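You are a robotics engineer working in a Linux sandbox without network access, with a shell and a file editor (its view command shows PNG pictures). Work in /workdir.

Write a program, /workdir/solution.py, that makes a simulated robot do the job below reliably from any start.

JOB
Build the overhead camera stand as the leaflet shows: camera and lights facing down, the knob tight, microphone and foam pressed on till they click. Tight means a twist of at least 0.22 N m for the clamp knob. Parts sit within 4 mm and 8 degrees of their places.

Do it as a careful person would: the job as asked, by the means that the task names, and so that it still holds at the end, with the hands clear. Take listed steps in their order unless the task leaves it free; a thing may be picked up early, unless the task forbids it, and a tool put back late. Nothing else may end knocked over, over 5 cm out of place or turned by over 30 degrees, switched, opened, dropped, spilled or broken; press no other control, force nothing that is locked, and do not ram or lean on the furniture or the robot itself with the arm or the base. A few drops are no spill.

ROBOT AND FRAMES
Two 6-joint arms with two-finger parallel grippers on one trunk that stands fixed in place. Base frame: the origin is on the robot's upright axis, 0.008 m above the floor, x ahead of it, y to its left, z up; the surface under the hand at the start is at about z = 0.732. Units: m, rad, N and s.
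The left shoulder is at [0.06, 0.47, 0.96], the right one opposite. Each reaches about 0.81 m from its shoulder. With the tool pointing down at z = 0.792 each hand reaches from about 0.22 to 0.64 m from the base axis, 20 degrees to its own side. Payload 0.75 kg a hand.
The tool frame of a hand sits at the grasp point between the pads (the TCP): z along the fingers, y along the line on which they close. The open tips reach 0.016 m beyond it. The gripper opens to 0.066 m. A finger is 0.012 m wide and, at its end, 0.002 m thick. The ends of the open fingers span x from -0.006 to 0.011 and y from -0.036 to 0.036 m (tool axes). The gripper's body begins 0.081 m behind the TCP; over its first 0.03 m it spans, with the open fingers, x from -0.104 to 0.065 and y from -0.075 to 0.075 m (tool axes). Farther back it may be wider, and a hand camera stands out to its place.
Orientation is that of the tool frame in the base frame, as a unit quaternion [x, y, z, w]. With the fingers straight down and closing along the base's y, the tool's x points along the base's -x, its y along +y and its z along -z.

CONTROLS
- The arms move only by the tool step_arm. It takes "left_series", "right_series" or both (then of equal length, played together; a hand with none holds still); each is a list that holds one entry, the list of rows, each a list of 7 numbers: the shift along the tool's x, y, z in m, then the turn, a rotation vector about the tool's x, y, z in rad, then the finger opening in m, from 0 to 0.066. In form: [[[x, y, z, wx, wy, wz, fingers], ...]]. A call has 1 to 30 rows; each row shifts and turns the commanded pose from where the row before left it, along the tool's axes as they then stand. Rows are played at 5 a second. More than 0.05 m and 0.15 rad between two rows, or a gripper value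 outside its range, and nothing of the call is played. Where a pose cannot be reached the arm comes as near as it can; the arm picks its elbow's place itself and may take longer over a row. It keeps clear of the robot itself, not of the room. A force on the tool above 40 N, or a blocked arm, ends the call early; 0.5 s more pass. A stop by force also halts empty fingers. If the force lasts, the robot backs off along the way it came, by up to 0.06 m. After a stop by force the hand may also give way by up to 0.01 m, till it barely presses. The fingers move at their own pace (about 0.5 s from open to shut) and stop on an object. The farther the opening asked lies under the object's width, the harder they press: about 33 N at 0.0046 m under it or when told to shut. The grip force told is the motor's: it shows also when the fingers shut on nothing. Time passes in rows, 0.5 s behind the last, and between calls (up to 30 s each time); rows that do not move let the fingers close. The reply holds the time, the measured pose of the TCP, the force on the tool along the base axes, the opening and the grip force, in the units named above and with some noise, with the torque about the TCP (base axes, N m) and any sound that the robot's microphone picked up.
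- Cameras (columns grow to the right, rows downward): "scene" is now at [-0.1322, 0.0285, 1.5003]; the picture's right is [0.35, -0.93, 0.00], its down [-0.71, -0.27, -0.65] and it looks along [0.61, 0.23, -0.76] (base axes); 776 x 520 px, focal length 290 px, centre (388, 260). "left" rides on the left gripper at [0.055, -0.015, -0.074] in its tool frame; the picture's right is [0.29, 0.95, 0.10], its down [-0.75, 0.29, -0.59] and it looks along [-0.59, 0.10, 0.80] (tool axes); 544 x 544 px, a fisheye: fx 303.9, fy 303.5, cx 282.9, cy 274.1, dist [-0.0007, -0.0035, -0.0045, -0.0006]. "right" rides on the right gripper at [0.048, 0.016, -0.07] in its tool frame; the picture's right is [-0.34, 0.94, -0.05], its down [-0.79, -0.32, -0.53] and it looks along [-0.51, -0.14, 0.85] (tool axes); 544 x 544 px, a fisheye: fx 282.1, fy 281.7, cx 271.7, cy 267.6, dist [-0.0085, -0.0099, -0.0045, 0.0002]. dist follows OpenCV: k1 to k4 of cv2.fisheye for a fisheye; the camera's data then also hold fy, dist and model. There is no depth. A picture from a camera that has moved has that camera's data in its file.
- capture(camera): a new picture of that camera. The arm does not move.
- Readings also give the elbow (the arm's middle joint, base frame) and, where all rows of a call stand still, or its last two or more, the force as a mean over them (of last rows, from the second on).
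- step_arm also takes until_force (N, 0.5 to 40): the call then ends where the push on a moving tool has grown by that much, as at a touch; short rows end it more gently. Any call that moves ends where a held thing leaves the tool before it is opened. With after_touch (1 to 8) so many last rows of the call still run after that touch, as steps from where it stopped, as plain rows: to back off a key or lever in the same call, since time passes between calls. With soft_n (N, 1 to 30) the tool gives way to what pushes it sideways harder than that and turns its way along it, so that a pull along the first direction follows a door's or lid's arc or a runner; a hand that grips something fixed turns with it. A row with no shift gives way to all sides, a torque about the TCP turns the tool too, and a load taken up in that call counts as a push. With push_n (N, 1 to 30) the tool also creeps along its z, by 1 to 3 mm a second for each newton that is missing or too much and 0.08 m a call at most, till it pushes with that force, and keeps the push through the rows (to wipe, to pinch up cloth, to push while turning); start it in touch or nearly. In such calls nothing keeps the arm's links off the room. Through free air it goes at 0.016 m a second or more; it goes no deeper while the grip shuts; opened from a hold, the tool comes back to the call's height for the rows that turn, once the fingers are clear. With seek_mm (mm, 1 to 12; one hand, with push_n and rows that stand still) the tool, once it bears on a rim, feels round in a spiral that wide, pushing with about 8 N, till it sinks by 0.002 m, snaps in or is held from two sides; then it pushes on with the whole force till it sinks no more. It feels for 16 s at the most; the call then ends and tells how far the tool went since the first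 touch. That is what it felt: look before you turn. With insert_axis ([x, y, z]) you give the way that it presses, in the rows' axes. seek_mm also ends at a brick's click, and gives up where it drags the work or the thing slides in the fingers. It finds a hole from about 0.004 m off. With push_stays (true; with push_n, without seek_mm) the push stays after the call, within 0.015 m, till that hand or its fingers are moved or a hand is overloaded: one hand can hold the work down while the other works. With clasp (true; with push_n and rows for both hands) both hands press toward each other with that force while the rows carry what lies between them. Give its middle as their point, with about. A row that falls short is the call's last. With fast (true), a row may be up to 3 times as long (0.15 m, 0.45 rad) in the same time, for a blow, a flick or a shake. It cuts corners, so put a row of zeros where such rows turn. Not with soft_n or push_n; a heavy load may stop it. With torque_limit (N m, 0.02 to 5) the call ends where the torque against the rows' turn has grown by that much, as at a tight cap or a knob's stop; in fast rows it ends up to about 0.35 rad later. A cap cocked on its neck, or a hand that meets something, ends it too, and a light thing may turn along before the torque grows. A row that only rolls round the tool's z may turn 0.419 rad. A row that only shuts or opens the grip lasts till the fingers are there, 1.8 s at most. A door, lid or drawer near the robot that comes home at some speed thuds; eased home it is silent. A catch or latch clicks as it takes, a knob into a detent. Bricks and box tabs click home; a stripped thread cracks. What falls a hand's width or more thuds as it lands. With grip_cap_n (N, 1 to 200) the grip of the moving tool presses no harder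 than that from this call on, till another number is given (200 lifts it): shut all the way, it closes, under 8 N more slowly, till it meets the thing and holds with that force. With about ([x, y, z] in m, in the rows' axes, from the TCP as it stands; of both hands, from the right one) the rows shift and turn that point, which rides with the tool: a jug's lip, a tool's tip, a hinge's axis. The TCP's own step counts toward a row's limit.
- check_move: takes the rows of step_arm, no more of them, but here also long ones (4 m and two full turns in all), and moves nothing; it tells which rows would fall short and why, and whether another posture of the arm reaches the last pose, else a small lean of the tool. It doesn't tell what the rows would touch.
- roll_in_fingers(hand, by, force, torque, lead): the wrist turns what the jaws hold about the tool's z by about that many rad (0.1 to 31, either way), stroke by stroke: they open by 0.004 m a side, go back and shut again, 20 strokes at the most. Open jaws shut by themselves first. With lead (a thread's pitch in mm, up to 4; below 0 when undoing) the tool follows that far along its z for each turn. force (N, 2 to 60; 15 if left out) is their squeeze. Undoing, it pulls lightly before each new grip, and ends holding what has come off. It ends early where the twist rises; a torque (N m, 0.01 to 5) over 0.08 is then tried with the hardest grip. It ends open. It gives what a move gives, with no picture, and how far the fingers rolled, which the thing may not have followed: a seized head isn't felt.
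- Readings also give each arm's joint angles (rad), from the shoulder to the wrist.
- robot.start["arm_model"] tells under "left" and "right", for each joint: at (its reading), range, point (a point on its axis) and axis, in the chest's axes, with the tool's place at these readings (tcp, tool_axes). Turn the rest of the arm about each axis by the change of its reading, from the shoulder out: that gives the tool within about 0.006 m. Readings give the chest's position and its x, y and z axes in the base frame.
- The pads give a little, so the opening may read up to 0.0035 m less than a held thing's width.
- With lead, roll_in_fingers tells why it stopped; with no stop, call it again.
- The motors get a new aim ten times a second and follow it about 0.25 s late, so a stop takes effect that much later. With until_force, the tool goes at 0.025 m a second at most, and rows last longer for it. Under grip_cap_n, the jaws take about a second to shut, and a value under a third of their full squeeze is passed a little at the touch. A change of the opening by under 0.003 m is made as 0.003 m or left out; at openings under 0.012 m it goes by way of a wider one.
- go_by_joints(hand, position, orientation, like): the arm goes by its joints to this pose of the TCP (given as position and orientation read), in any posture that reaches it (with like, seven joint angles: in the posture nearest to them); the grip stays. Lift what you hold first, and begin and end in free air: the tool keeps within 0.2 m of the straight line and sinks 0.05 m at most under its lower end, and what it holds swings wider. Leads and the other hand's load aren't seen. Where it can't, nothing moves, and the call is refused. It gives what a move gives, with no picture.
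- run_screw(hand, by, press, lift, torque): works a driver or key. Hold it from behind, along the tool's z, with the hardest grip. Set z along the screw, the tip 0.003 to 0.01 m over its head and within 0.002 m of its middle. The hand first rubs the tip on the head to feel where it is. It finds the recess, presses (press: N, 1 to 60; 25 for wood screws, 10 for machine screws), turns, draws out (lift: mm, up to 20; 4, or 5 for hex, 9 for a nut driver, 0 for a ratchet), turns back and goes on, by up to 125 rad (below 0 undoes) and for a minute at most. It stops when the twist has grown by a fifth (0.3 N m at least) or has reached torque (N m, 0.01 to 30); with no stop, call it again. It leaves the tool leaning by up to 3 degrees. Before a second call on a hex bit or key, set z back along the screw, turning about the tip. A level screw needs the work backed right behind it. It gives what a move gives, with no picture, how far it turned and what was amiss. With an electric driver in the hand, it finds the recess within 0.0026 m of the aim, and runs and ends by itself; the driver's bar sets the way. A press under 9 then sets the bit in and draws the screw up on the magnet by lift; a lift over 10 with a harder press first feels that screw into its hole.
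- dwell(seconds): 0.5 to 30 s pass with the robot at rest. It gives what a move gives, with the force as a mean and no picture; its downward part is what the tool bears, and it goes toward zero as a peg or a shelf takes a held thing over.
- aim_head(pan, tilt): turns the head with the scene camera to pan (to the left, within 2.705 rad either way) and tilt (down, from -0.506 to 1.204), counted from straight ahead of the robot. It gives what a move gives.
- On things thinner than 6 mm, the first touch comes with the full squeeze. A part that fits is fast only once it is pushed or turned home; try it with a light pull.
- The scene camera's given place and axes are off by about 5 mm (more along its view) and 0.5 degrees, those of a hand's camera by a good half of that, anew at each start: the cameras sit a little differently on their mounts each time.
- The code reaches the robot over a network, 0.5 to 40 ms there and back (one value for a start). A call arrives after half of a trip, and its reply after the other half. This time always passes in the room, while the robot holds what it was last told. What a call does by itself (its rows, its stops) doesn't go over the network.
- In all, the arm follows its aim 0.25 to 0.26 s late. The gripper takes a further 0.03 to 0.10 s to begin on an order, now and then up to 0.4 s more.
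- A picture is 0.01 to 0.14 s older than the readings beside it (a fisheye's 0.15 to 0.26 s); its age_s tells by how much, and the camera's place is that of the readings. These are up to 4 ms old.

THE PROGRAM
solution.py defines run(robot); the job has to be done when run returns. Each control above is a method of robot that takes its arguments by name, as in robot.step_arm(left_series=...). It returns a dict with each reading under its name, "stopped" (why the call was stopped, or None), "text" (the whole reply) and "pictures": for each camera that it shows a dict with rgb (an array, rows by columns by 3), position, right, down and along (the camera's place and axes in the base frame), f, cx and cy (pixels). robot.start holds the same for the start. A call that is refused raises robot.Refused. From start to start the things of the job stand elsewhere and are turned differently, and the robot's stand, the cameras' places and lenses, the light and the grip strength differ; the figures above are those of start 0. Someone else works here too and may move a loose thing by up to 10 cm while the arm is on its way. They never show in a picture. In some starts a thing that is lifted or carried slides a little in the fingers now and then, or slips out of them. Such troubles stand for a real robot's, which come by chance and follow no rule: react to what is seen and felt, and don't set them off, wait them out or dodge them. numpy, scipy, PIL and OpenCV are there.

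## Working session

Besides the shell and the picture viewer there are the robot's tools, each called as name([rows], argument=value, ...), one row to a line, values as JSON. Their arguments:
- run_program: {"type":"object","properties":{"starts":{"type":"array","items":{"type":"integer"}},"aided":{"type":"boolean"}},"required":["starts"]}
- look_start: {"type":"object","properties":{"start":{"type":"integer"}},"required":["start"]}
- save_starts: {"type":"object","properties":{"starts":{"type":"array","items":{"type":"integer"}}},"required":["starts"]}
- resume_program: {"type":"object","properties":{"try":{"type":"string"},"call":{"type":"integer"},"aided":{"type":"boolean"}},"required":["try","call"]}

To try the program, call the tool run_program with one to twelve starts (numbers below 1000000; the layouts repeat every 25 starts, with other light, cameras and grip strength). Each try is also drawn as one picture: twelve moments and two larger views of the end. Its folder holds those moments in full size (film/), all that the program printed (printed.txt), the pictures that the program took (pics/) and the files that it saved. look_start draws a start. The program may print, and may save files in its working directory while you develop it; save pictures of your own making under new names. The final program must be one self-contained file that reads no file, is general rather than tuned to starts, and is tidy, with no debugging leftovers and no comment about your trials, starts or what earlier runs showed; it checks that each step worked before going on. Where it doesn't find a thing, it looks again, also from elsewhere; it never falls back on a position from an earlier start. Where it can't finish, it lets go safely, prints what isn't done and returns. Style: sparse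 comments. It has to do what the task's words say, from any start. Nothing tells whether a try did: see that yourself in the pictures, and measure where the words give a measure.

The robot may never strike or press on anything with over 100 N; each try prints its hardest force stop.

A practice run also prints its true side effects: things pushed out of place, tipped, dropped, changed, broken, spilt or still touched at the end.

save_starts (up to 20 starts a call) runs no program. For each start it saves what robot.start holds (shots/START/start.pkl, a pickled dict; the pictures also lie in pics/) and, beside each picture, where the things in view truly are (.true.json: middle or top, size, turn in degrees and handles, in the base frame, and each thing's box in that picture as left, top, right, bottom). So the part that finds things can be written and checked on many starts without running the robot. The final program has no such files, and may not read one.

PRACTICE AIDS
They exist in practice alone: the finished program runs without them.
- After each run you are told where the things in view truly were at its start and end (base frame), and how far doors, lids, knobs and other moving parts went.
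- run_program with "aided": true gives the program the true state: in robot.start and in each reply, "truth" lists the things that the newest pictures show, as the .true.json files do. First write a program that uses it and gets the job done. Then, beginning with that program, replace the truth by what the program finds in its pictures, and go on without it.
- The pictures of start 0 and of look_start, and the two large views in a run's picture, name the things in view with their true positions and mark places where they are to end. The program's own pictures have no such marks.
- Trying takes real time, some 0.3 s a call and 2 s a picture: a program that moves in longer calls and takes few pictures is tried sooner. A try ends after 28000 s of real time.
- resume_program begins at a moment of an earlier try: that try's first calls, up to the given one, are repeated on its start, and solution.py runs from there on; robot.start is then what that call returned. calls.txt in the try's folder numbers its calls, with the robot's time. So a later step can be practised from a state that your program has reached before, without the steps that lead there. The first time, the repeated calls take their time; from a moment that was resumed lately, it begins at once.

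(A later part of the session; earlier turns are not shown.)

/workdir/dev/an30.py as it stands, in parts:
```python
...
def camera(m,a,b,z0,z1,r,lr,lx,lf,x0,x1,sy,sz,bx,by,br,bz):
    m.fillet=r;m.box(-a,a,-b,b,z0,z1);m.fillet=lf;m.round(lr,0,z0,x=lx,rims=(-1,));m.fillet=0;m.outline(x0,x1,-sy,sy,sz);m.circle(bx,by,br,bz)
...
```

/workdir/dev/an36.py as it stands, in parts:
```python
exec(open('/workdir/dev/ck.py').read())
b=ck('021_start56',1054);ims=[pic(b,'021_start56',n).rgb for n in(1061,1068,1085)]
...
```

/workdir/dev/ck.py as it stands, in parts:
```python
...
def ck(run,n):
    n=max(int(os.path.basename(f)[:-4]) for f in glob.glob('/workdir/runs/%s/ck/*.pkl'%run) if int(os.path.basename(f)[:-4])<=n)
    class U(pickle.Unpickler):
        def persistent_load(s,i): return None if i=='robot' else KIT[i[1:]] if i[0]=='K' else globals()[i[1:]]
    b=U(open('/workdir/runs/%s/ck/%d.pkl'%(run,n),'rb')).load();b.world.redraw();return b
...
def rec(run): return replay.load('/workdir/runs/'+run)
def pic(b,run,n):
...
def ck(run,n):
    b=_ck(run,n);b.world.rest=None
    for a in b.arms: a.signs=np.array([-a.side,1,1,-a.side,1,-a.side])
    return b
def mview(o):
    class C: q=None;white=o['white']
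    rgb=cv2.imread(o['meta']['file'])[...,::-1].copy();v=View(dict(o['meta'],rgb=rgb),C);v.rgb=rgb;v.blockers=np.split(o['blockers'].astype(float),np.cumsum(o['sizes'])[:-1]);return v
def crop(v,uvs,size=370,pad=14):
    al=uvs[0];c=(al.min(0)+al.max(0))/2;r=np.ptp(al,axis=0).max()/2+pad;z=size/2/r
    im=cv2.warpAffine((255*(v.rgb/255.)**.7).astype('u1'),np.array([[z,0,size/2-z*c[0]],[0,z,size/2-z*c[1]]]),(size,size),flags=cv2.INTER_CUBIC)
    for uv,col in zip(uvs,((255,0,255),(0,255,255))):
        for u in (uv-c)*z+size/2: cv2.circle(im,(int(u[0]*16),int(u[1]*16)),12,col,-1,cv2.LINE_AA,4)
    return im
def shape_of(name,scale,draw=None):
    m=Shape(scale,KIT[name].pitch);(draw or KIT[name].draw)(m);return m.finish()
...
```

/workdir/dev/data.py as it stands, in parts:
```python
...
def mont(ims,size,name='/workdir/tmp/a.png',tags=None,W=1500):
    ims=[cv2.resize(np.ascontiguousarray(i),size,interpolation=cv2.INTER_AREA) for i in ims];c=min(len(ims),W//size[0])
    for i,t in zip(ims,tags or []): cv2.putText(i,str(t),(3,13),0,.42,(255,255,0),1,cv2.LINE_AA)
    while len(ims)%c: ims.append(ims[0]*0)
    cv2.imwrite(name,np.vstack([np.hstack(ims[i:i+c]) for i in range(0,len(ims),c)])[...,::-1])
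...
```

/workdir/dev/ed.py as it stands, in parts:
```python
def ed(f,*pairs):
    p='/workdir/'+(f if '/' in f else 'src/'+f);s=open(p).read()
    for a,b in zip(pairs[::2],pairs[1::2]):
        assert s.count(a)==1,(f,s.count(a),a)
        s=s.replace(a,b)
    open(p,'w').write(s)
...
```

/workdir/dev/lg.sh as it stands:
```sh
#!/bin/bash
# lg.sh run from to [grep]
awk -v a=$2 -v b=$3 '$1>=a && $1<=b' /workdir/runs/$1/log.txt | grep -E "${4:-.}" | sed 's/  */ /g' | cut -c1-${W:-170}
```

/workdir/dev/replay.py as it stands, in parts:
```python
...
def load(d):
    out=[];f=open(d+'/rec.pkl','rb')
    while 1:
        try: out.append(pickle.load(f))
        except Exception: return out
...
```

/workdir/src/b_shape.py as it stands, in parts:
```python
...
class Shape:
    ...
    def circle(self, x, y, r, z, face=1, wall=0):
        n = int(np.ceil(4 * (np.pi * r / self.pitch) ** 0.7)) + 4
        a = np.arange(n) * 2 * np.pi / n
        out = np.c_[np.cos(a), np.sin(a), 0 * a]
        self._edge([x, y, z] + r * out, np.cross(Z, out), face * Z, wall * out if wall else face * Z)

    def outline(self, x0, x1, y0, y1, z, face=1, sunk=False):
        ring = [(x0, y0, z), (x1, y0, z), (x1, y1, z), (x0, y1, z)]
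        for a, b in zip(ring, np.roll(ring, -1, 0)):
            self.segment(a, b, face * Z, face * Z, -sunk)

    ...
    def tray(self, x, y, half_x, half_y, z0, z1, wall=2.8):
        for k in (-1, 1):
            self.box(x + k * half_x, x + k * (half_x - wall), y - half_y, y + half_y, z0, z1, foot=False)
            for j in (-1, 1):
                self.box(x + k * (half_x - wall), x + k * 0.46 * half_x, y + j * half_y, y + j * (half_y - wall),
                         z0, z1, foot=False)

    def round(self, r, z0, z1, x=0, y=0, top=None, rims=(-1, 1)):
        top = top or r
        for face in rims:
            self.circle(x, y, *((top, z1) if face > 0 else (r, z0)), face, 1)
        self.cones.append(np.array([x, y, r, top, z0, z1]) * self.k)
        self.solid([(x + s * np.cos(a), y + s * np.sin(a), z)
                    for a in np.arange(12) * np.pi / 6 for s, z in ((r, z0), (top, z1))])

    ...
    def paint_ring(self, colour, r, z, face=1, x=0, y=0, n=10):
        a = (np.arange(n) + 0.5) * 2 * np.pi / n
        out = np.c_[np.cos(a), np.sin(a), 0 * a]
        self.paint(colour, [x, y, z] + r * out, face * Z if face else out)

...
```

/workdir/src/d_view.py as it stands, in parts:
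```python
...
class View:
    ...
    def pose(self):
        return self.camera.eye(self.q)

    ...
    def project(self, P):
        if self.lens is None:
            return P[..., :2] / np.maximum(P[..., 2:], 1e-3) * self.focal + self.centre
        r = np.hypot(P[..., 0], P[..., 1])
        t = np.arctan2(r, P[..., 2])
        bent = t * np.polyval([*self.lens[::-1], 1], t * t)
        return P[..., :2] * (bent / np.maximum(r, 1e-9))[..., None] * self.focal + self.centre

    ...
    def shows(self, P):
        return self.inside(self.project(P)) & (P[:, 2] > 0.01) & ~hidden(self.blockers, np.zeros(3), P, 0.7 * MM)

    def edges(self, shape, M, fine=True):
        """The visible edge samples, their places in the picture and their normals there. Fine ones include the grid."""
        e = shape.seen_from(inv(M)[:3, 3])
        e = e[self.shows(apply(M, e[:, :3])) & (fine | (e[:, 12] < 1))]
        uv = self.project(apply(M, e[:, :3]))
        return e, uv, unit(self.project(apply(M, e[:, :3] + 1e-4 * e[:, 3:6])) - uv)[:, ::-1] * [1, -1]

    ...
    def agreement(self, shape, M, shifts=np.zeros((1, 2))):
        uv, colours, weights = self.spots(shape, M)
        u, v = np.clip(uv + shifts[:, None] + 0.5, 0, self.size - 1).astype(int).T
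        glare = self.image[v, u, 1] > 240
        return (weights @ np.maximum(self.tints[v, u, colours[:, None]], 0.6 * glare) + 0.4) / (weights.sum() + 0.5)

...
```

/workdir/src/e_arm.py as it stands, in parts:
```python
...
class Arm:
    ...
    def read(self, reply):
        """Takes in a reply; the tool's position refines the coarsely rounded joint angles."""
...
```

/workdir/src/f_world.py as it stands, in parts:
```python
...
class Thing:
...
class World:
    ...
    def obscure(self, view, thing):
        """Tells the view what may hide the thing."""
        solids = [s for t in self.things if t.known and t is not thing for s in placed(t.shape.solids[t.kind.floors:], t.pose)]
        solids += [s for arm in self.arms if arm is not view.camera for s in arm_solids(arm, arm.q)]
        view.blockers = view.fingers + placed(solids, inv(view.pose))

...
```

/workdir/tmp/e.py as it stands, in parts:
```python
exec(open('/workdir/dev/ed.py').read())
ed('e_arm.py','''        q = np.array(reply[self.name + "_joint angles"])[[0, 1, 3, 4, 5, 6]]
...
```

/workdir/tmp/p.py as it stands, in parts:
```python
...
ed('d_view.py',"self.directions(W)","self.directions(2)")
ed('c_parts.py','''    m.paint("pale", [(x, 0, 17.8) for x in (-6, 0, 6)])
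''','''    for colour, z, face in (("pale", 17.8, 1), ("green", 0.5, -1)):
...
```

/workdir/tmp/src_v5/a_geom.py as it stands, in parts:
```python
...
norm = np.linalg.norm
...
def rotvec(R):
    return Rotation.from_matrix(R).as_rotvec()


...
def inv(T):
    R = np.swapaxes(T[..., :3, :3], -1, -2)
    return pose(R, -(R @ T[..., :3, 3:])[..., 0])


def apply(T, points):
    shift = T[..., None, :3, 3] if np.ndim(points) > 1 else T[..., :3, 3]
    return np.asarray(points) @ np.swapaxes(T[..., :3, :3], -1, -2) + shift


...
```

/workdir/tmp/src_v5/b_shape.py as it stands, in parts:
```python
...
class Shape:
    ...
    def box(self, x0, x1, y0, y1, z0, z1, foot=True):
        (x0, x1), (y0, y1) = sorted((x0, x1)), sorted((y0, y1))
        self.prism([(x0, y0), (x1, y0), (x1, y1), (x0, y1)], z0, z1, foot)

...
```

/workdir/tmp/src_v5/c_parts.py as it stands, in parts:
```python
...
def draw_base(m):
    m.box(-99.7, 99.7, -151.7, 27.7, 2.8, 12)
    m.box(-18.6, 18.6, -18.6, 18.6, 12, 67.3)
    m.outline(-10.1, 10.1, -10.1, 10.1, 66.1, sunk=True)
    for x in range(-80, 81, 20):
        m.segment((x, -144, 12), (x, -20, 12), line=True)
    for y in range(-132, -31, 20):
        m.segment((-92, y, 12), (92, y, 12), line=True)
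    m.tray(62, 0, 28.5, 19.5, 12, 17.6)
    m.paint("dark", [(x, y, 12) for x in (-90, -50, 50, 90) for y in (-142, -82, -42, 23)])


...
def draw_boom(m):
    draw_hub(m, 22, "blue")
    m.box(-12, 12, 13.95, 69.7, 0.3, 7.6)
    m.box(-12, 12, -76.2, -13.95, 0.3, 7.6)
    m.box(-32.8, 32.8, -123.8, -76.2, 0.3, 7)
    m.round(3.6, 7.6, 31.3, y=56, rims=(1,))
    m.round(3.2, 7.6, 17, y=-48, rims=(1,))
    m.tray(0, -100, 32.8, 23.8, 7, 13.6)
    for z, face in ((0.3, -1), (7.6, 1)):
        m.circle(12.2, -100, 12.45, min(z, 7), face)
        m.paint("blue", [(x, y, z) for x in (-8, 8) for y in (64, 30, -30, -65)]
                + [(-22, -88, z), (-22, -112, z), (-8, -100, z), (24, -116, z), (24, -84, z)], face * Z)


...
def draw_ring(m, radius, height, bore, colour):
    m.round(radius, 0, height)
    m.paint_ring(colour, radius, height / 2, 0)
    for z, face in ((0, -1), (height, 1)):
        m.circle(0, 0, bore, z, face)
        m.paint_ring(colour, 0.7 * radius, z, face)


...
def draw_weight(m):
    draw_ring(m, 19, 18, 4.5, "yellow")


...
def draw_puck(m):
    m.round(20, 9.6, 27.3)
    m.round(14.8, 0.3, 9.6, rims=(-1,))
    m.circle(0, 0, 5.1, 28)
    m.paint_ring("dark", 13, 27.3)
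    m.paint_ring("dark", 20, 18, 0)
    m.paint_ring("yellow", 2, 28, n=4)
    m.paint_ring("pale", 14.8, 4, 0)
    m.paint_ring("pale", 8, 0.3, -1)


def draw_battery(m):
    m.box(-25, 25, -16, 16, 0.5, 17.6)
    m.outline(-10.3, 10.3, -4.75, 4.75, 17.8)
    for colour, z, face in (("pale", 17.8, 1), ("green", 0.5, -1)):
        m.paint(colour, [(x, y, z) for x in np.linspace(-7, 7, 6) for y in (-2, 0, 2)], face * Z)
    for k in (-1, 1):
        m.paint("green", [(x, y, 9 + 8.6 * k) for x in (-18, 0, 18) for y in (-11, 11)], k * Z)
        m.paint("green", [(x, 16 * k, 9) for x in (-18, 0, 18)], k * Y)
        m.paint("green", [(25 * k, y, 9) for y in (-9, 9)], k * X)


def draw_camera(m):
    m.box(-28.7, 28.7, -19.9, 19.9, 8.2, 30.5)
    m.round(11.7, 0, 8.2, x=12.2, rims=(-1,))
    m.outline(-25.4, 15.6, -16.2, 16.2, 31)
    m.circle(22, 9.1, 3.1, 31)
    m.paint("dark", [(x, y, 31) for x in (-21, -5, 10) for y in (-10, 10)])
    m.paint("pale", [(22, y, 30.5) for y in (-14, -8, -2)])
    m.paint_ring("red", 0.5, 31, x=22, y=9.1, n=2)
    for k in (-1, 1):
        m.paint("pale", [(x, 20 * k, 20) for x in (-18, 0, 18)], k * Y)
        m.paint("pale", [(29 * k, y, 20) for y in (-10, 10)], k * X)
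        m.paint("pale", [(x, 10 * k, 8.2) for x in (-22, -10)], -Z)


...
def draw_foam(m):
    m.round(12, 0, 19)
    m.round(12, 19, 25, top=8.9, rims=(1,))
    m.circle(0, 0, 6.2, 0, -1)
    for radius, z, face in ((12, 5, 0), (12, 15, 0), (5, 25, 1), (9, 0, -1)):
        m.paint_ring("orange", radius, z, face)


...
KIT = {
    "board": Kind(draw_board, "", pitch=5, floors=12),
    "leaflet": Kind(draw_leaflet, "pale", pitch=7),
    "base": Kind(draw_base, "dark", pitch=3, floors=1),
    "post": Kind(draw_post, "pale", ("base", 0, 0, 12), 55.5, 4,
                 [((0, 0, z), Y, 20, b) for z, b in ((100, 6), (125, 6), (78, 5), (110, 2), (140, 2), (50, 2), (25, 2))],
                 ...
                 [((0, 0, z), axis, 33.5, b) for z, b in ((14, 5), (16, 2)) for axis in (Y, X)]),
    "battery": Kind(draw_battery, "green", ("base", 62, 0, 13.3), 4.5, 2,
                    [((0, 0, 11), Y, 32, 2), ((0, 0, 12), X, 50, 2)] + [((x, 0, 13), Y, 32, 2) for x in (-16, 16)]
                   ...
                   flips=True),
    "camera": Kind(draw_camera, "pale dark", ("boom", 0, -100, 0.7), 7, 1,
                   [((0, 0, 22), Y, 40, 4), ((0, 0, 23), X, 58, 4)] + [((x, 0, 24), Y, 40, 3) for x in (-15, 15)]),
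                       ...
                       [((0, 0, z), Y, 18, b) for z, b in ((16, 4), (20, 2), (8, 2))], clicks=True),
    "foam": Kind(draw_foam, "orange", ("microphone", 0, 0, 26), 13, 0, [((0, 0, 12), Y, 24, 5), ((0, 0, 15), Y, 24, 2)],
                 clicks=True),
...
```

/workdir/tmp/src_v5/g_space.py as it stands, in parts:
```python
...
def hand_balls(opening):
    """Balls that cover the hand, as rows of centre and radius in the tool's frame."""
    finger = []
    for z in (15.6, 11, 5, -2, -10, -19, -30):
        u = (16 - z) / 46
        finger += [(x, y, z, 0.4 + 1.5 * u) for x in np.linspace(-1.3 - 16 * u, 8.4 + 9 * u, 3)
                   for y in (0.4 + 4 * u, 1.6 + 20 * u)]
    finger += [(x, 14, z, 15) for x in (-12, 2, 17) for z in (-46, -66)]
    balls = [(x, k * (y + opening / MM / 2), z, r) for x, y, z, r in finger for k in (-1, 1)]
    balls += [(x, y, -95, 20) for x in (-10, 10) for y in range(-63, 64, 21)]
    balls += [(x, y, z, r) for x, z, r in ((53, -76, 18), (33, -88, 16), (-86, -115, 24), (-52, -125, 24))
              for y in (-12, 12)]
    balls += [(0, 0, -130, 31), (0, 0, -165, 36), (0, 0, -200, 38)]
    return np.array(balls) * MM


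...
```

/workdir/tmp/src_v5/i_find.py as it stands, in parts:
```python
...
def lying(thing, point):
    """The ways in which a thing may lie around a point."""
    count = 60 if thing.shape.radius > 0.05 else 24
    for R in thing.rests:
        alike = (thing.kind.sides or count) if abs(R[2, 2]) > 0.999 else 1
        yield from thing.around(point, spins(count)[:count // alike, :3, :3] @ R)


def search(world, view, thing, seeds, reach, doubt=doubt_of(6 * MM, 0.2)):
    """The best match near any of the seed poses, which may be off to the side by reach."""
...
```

View /workdir/tmp/a.png

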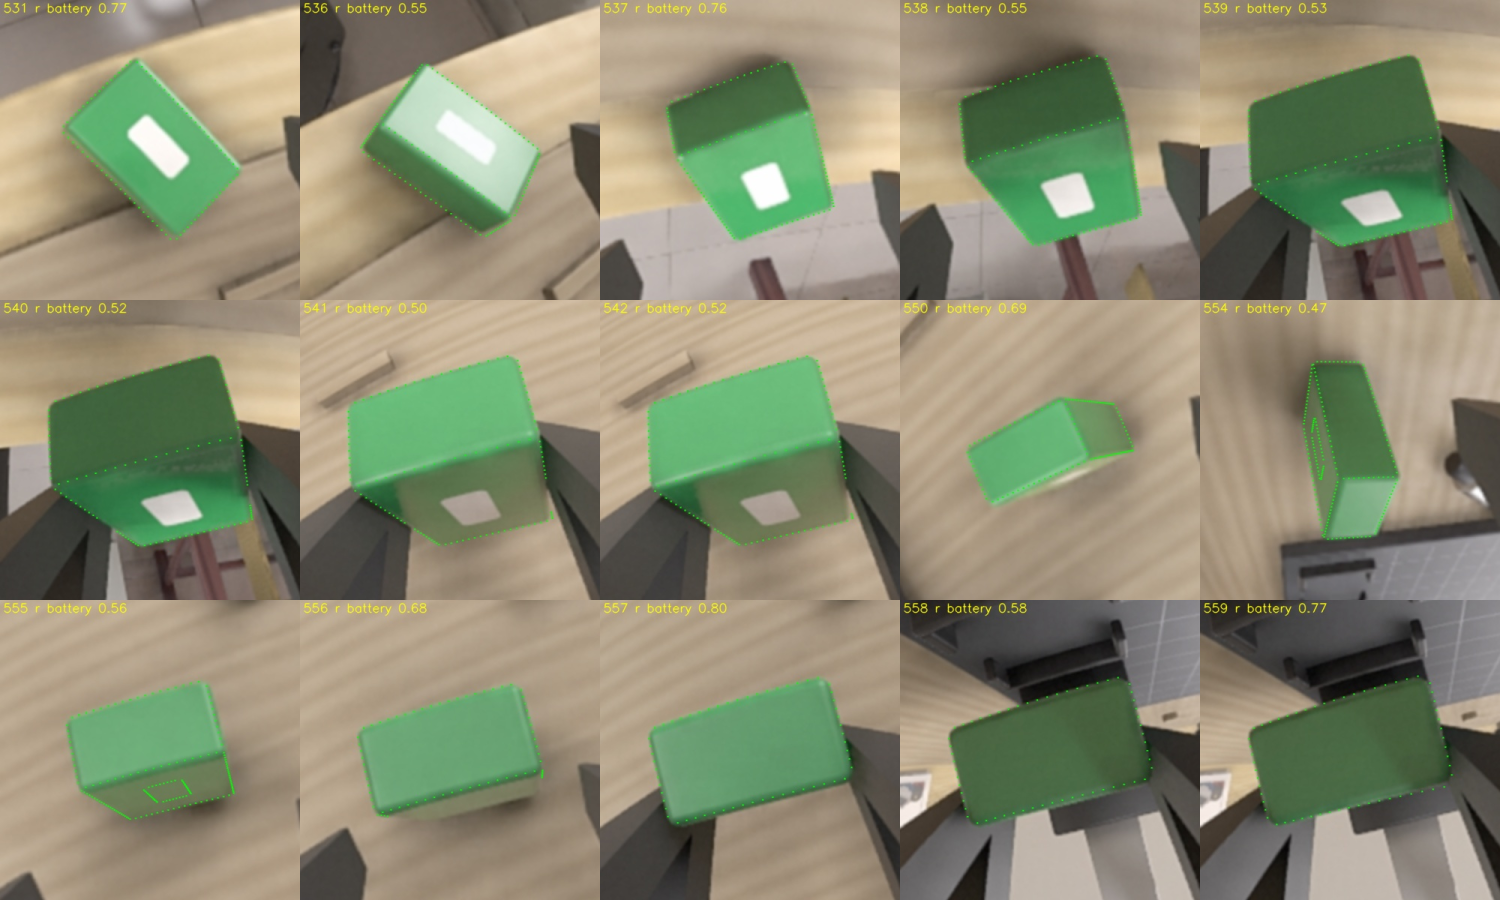

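```bash
cd /workdir && cat > dev/e9.py <<'EOF'
exec(open('/workdir/dev/ed.py').read())
ed('c_parts.py','''    m.box(-99.7, 99.7, -151.7, 27.7, 2.8, 12)
    m.box(-18.6, 18.6, -18.6, 18.6, 12, 67.3)
''','','''    m.tray(62, 0, 28.5, 19.5, 12, 17.6)
''','''    m.fillet = 1
    m.box(-99.85, 99.85, -151.8, 27.8, 2.1, 12)
    m.box(-18.8, 18.8, -18.8, 18.8, 12, 67.7, foot=False)
    m.tray(62, 0, 28.6, 19.6, 12, 18.7)
''',
'''    m.round(20, 9.6, 27.3)
    m.round(14.8, 0.3, 9.6, rims=(-1,))
    m.circle(0, 0, 5.1, 28)
    m.paint_ring("dark", 13, 27.3)
''','''    m.round(20, 9.7, 27.8, rims=(-1,))
    m.circle(0, 0, 15.2, 9.7, -1)
    m.circle(0, 0, 5.1, 28.2)
    m.fillet = 1.5
    m.round(15.05, 0, 9.7, rims=(-1,))
    m.fillet = 2.7
    m.circle(0, 0, 20, 27.8, wall=1)
    m.paint_ring("dark", 13, 27.8)
''','m.paint_ring("pale", 8, 0.3, -1)','m.paint_ring("pale", 8, 0, -1)',
'''    m.box(-25, 25, -16, 16, 0.5, 17.6)
    m.outline(-10.3, 10.3, -4.75, 4.75, 17.8)
    for colour, z, face in (("pale", 17.8, 1), ("green", 0.5, -1)):
''','''    m.outline(-10.1, 10.1, -4.65, 4.65, 18.2)
    m.fillet = 2.1
    m.box(-25, 25, -16, 16, 0, 18)
    for colour, z, face in (("pale", 18.2, 1), ("green", 0, -1)):
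''','9 + 8.6 * k','9 + 9 * k',
'''    m.box(-28.7, 28.7, -19.9, 19.9, 8.2, 30.5)
    m.round(11.7, 0, 8.2, x=12.2, rims=(-1,))
    m.outline(-25.4, 15.6, -16.2, 16.2, 31)
    m.circle(22, 9.1, 3.1, 31)
''','''    m.round(11.7, 0, 7, x=12, rims=(-1,))
    m.outline(-25, 16.2, -16.1, 16.1, 30.9)
    m.circle(22.35, 8.9, 3.15, 30.9)
    m.fillet = 2.1
    m.box(-29, 29, -20, 20, 7, 30.5)
''','x=22, y=9.1, n=2','x=22.35, y=8.9, n=2','10 * k, 8.2)','10 * k, 7)',
'''    m.round(12, 0, 19)
    m.round(12, 19, 25, top=8.9, rims=(1,))
    m.circle(0, 0, 6.2, 0, -1)
''','''    m.round(12, 18.5, 23.6, top=9.2, rims=(1,))
    m.circle(0, 0, 6.25, 0, -1)
    m.fillet = 0.8
    m.round(12, 0, 18.5, rims=(-1,))
''','(5, 25, 1)','(5, 23.6, 1)','draw_ring(m, 19, 18, 4.5','draw_ring(m, 18.9, 17.9, 4.5',
'("base", 62, 0, 13.3), 4.5','("base", 62, 0, 13.8), 5.2','("boom", 0, -100, 0.7), 7','("boom", 0, -100, 1), 6.8','("microphone", 0, 0, 26), 13','("microphone", 0, 0, 26.7), 12.3',
'm.circle(12.2, -100','m.circle(12, -100')
ed('g_space.py','(-86, -115, 24)','(-87, -113, 27)')
EOF
python3 dev/e9.py; cat > dev/an37.py <<'EOF'
exec(open('/workdir/dev/pf.py').read())
class W: obscure=staticmethod(lambda *a:None)
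out=[];k=int(sys.argv[1])
O=[o for o in D if o['parent'] is None and o['name']!='base' and o['score']>.5 and norm(o['M'][:3,3])>.12 and o['count']>60]
O=[o for o in O if o['name'] not in('post','yoke','boom')][k::2]
for o in O:
    t=Thing(o['name'],KIT[o['name']]);t.shape=shape_of(t.name,o['scale']);v=mview(o);v.camera.eye=lambda q:o['eye']
    C=[];f=v.fit
    def fit(*a):
        m=f(*a);C.append(m);return m
    v.fit=fit;T=o['eye']@o['M']
    search(W,v,t,[T,*lying(t,apply(T,t.shape.middle))],.025)
    out.append((o['run'],o['meta']['call'],t.name,[(m.score,m.count,float(v.agreement(t.shape,m.M)[0]),min(norm(rotvec((inv(m.M)@o['M']@S)[:3,:3])) for S in t.twins)) for m in C if m.count]))
pickle.dump(out,open('/workdir/tmp/rank%d.pkl'%k,'wb'));print(len(out))
EOF
time (python3 dev/an37.py 0 & python3 dev/an37.py 1; wait); cat > dev/an38.py <<'EOF'
import pickle,numpy as np
R=sum((pickle.load(open('/workdir/tmp/rank%d.pkl'%k,'rb')) for k in(0,1)),[])
for name,f in dict(s=lambda s,n,a:s,sa=lambda s,n,a:s*a,sa5=lambda s,n,a:s*a**.5,sn=lambda s,n,a:s*n**.2,san=lambda s,n,a:s*a**.5*n**.2,san3=lambda s,n,a:s*a*n**.3).items():
    M=[]
    for run,call,nm,C in R:
        C=np.array(C);v=f(*C.T[:3]);ok=C[:,3]<.6
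        if run.endswith('53') and nm=='battery' and call>790: continue
        if ok.any() and (~ok).any(): M.append((round(v[ok].max()/v[~ok].max(),2).item(),run[-2:],call,nm[:4]))
    M.sort();print(name,len(M),sum(m[0]<1 for m in M),sum(m[0]<1.2 for m in M),' '.join('%s/%s/%s/%s'%m for m in M[:9]))
EOF
python3 dev/an38.py
```

```text
288
288
s 493 7 46 0.76/72/252/came 0.8/72/249/batt 0.93/59/266/batt 0.97/59/298/batt 0.98/55/299/batt 0.98/59/51/batt 0.99/56/1068/batt 1.0/63/50/batt 1.0/63/316/batt
sa 493 5 25 0.8/72/249/batt 0.89/72/132/seco 0.89/72/252/came 0.99/59/298/batt 0.99/69/202/weig 1.0/51/267/came 1.02/59/902/came 1.02/69/921/batt 1.03/56/243/firs
sa5 493 3 31 0.8/72/249/batt 0.83/72/252/came 0.98/59/298/batt 1.02/56/243/firs 1.02/69/921/batt 1.04/51/1109/batt 1.05/69/113/came 1.05/72/132/seco 1.06/51/57/knob
sn 493 3 39 0.75/72/252/came 0.8/72/249/batt 0.98/59/266/batt 1.01/55/299/batt 1.03/59/51/batt 1.03/59/298/batt 1.04/56/1068/batt 1.04/63/319/came 1.04/69/113/came
san 493 3 22 0.8/72/249/batt 0.81/72/252/came 0.97/56/243/firs 1.04/59/298/batt 1.04/63/319/came 1.05/69/113/came 1.05/72/132/seco 1.06/59/905/came 1.07/51/1109/batt
san3 493 4 21 0.8/72/249/batt 0.88/72/252/came 0.95/56/243/firs 0.95/72/132/seco 1.0/51/267/came 1.03/69/202/weig 1.04/59/905/came 1.04/63/319/came 1.07/69/113/came
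real	1m50.639s
user	3m35.767s
sys	0m0.614s
```

```bash
cd /workdir && cat > dev/an39.py <<'EOF'
exec(open('/workdir/dev/pf.py').read())
class W: obscure=staticmethod(lambda *a:None)
ims=[]
for s in '72/249/batt 72/252/came 56/243/firs 59/298/batt 63/319/came 69/113/came 72/132/seco 59/905/came 51/1109/batt 69/921/batt'.split():
    r,c,n=s.split('/');o=[o for o in D if o['run'].endswith(r) and o['meta']['call']==int(c) and o['name'].startswith(n)][0]
    t=Thing(o['name'],KIT[o['name']]);t.shape=shape_of(t.name,o['scale']);v=mview(o);v.camera.eye=lambda q:o['eye'];C=[];f=v.fit
    def fit(*a):
        m=f(*a);C.append(m);return m
    v.fit=fit;T=o['eye']@o['M'];search(W,v,t,[T,*lying(t,apply(T,t.shape.middle))],.025)
    m=max([m for m in C if min(norm(rotvec((inv(m.M)@o['M']@S)[:3,:3])) for S in t.twins)>.6],key=lambda m:m.score);print(s,round(m.score,2),round(o['score'],2),round(norm(o['M'][:3,3]),2))
    ims.append(crop(v,[v.edges(t.shape,o['M'])[1],v.edges(t.shape,m.M)[1]],300))
mont(ims,(300,300))
EOF
python3 dev/an39.py
```

```text
72/249/batt 0.66 0.64 0.27
72/252/came 0.39 0.72 0.23
56/243/firs 0.42 0.56 0.22
59/298/batt 0.64 0.63 0.21
63/319/came 0.51 0.89 0.21
69/113/came 0.61 0.74 0.29
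72/132/seco 0.49 0.74 0.31
59/905/came 0.46 0.66 0.27
51/1109/batt 0.66 0.55 0.13
69/921/batt 0.83 0.71 0.14
```

View /workdir/tmp/a.png

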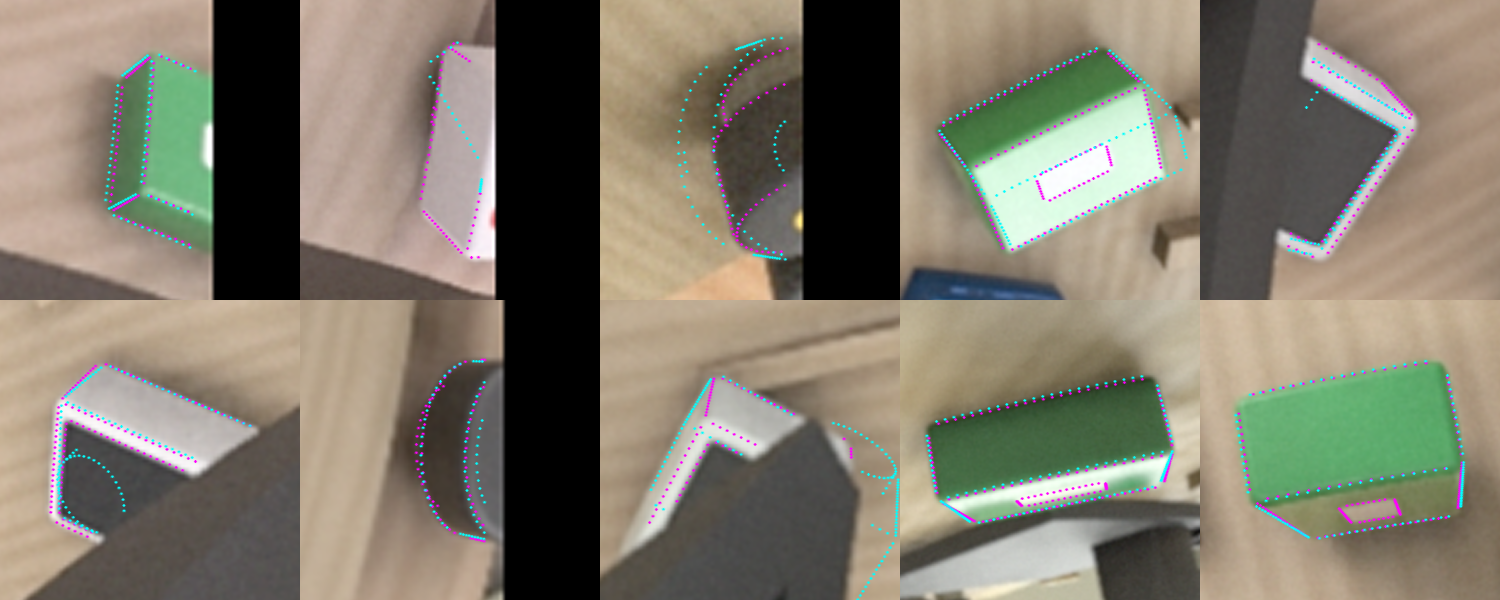

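```bash
cd /workdir && W=150 dev/lg.sh 021_start73 0 513 "knob" | head -40; cat > dev/an40.py <<'EOF'
exec(open('/workdir/dev/ck.py').read())
b=ck('021_start73',513);t=b.things['knob'];print([np.round(R[2],2) for R in t.rests]);print(b.world.table_height,b.leaflet.pose[:3,3])
R=rec('021_start73');ims=[]
for n in range(513):
    if R[n][0]=='capture' and R[n][1]['camera']!='scene':
        v=pic(b,'021_start73',n);P=apply(inv(v.pose),[.619,.049,b.world.table_height+.012]);b.world.obscure(v,t)
        if norm(P)<.3 and v.shows(P[None])[0]:
            u=v.project(P);ims.append(crop(v,[np.array([u-45,u+45])],250));cv2.putText(ims[-1],'%d %.2f'%(n,norm(P)),(3,13),0,.5,(255,0,0))
mont(ims[:12],(250,250))
EOF
python3 dev/an40.py
```

```text
36 see 21 l knob recognise foot 8 BAD 0.43 n120 s0 
36 see 22 l knob recognise foot -2 BAD 0.52 n73 s0 
39 see 29 l knob recognise foot 5 BAD 0.32 n36 s0 
39 see 30 l knob recognise foot 7 BAD 0.50 n96 s0 
44 see 34 r knob recognise foot 2 BAD 0.27 n52 s0 
47 see 40 r knob recognise foot 4 BAD 0.24 n110 s0 
47 lead [0.608 0.048 0.751] ((0.78 knob))
52 see 45 l knob recognise foot 9 BAD 0.38 n102 s0 
52 see 47 l knob recognise foot 9 BAD 0.38 n102 s0 
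52 lead [0.509 0.393 0.750] ((0.62 knob))
55 see 50 l knob recognise foot -2 ok 0.55 n63 s0 
58 see 58 l knob track ok 0.50 n101 s2 [0.7 0.1 0.2 44.0 33.3 -58.9]
168 see 134 l knob track BAD 0.27 n98 s5 [-1.2 1.9 0.5 26.8 42.7 31.8]
171 see 139 l knob track BAD 0.36 n90 s8 [-2.0 1.1 -1.0 16.4 27.4 -17.8]
171 see 141 l knob recognise foot 8 BAD 0.45 n125 s0 
226 lead [0.611 0.048 0.750] ((0.74 knob))
229 see 181 l knob recognise foot -1 BAD 0.46 n153 s0 
229 see 182 l knob recognise foot -1 BAD 0.46 n153 s0 
229 lead [0.558 0.298 0.752] ((0.7 knob))
232 see 184 l knob recognise foot -11 BAD 0.22 n128 s0 
232 lead [0.509 0.393 0.750] ((0.61 knob))
235 see 186 l knob recognise foot -1 BAD 0.34 n59 s0 
238 see 192 l knob recognise foot 6 BAD 0.07 n23 s0 
243 see 197 r knob recognise foot 1 BAD 0.57 n67 s0 
246 see 202 r knob recognise foot -0 ok 0.68 n78 s0 
413 ===== knob t 592 cpu 81
419 see 355 r knob recognise foot -0 ok 0.55 n97 s0 [-4.0 16.3 7.1 -1452.9 766.1 469.0]
422 see 357 r knob track BAD 0.31 n143 s3 [-1.0 1.1 0.6 -1.0 1.8 -17.1]
422 see 359 r knob recognise foot 8 BAD 0.48 n97 s0 
422 see 360 r knob recognise foot 3 ok 0.58 n98 s0 
425 see 363 r knob recognise foot 5 BAD 0.32 n128 s0 [-14.3 -5.4 -4.7 781.9 -506.0 -151.1]
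425 see 366 r knob recognise foot -0 BAD 0.35 n63 s0 
428 lead [0.611 0.045 0.750] ((0.76 knob))
431 see 368 l knob recognise foot 3 BAD 0.43 n138 s0 
431 see 369 l knob recognise foot 3 BAD 0.45 n102 s0 
431 lead [0.403 -0.068 0.752] ((0.7 knob))
436 see 373 r knob recognise foot 13 BAD 0.35 n128 s0 
436 see 374 r knob recognise foot 2 BAD 0.52 n128 s0 
436 lead [0.218 -0.333 0.752] ((0.7 knob))
439 see 376 r knob recognise foot 18 BAD 0.40 n143 s0 
[array([ 0.,  0., -1.]), array([0., 0., 1.]), array([ 0.7 , -0.41,  0.58]), array([ 0., -1.,  0.])]
0.7319133304898993 [ 0.67 -0.04  0.73]
```

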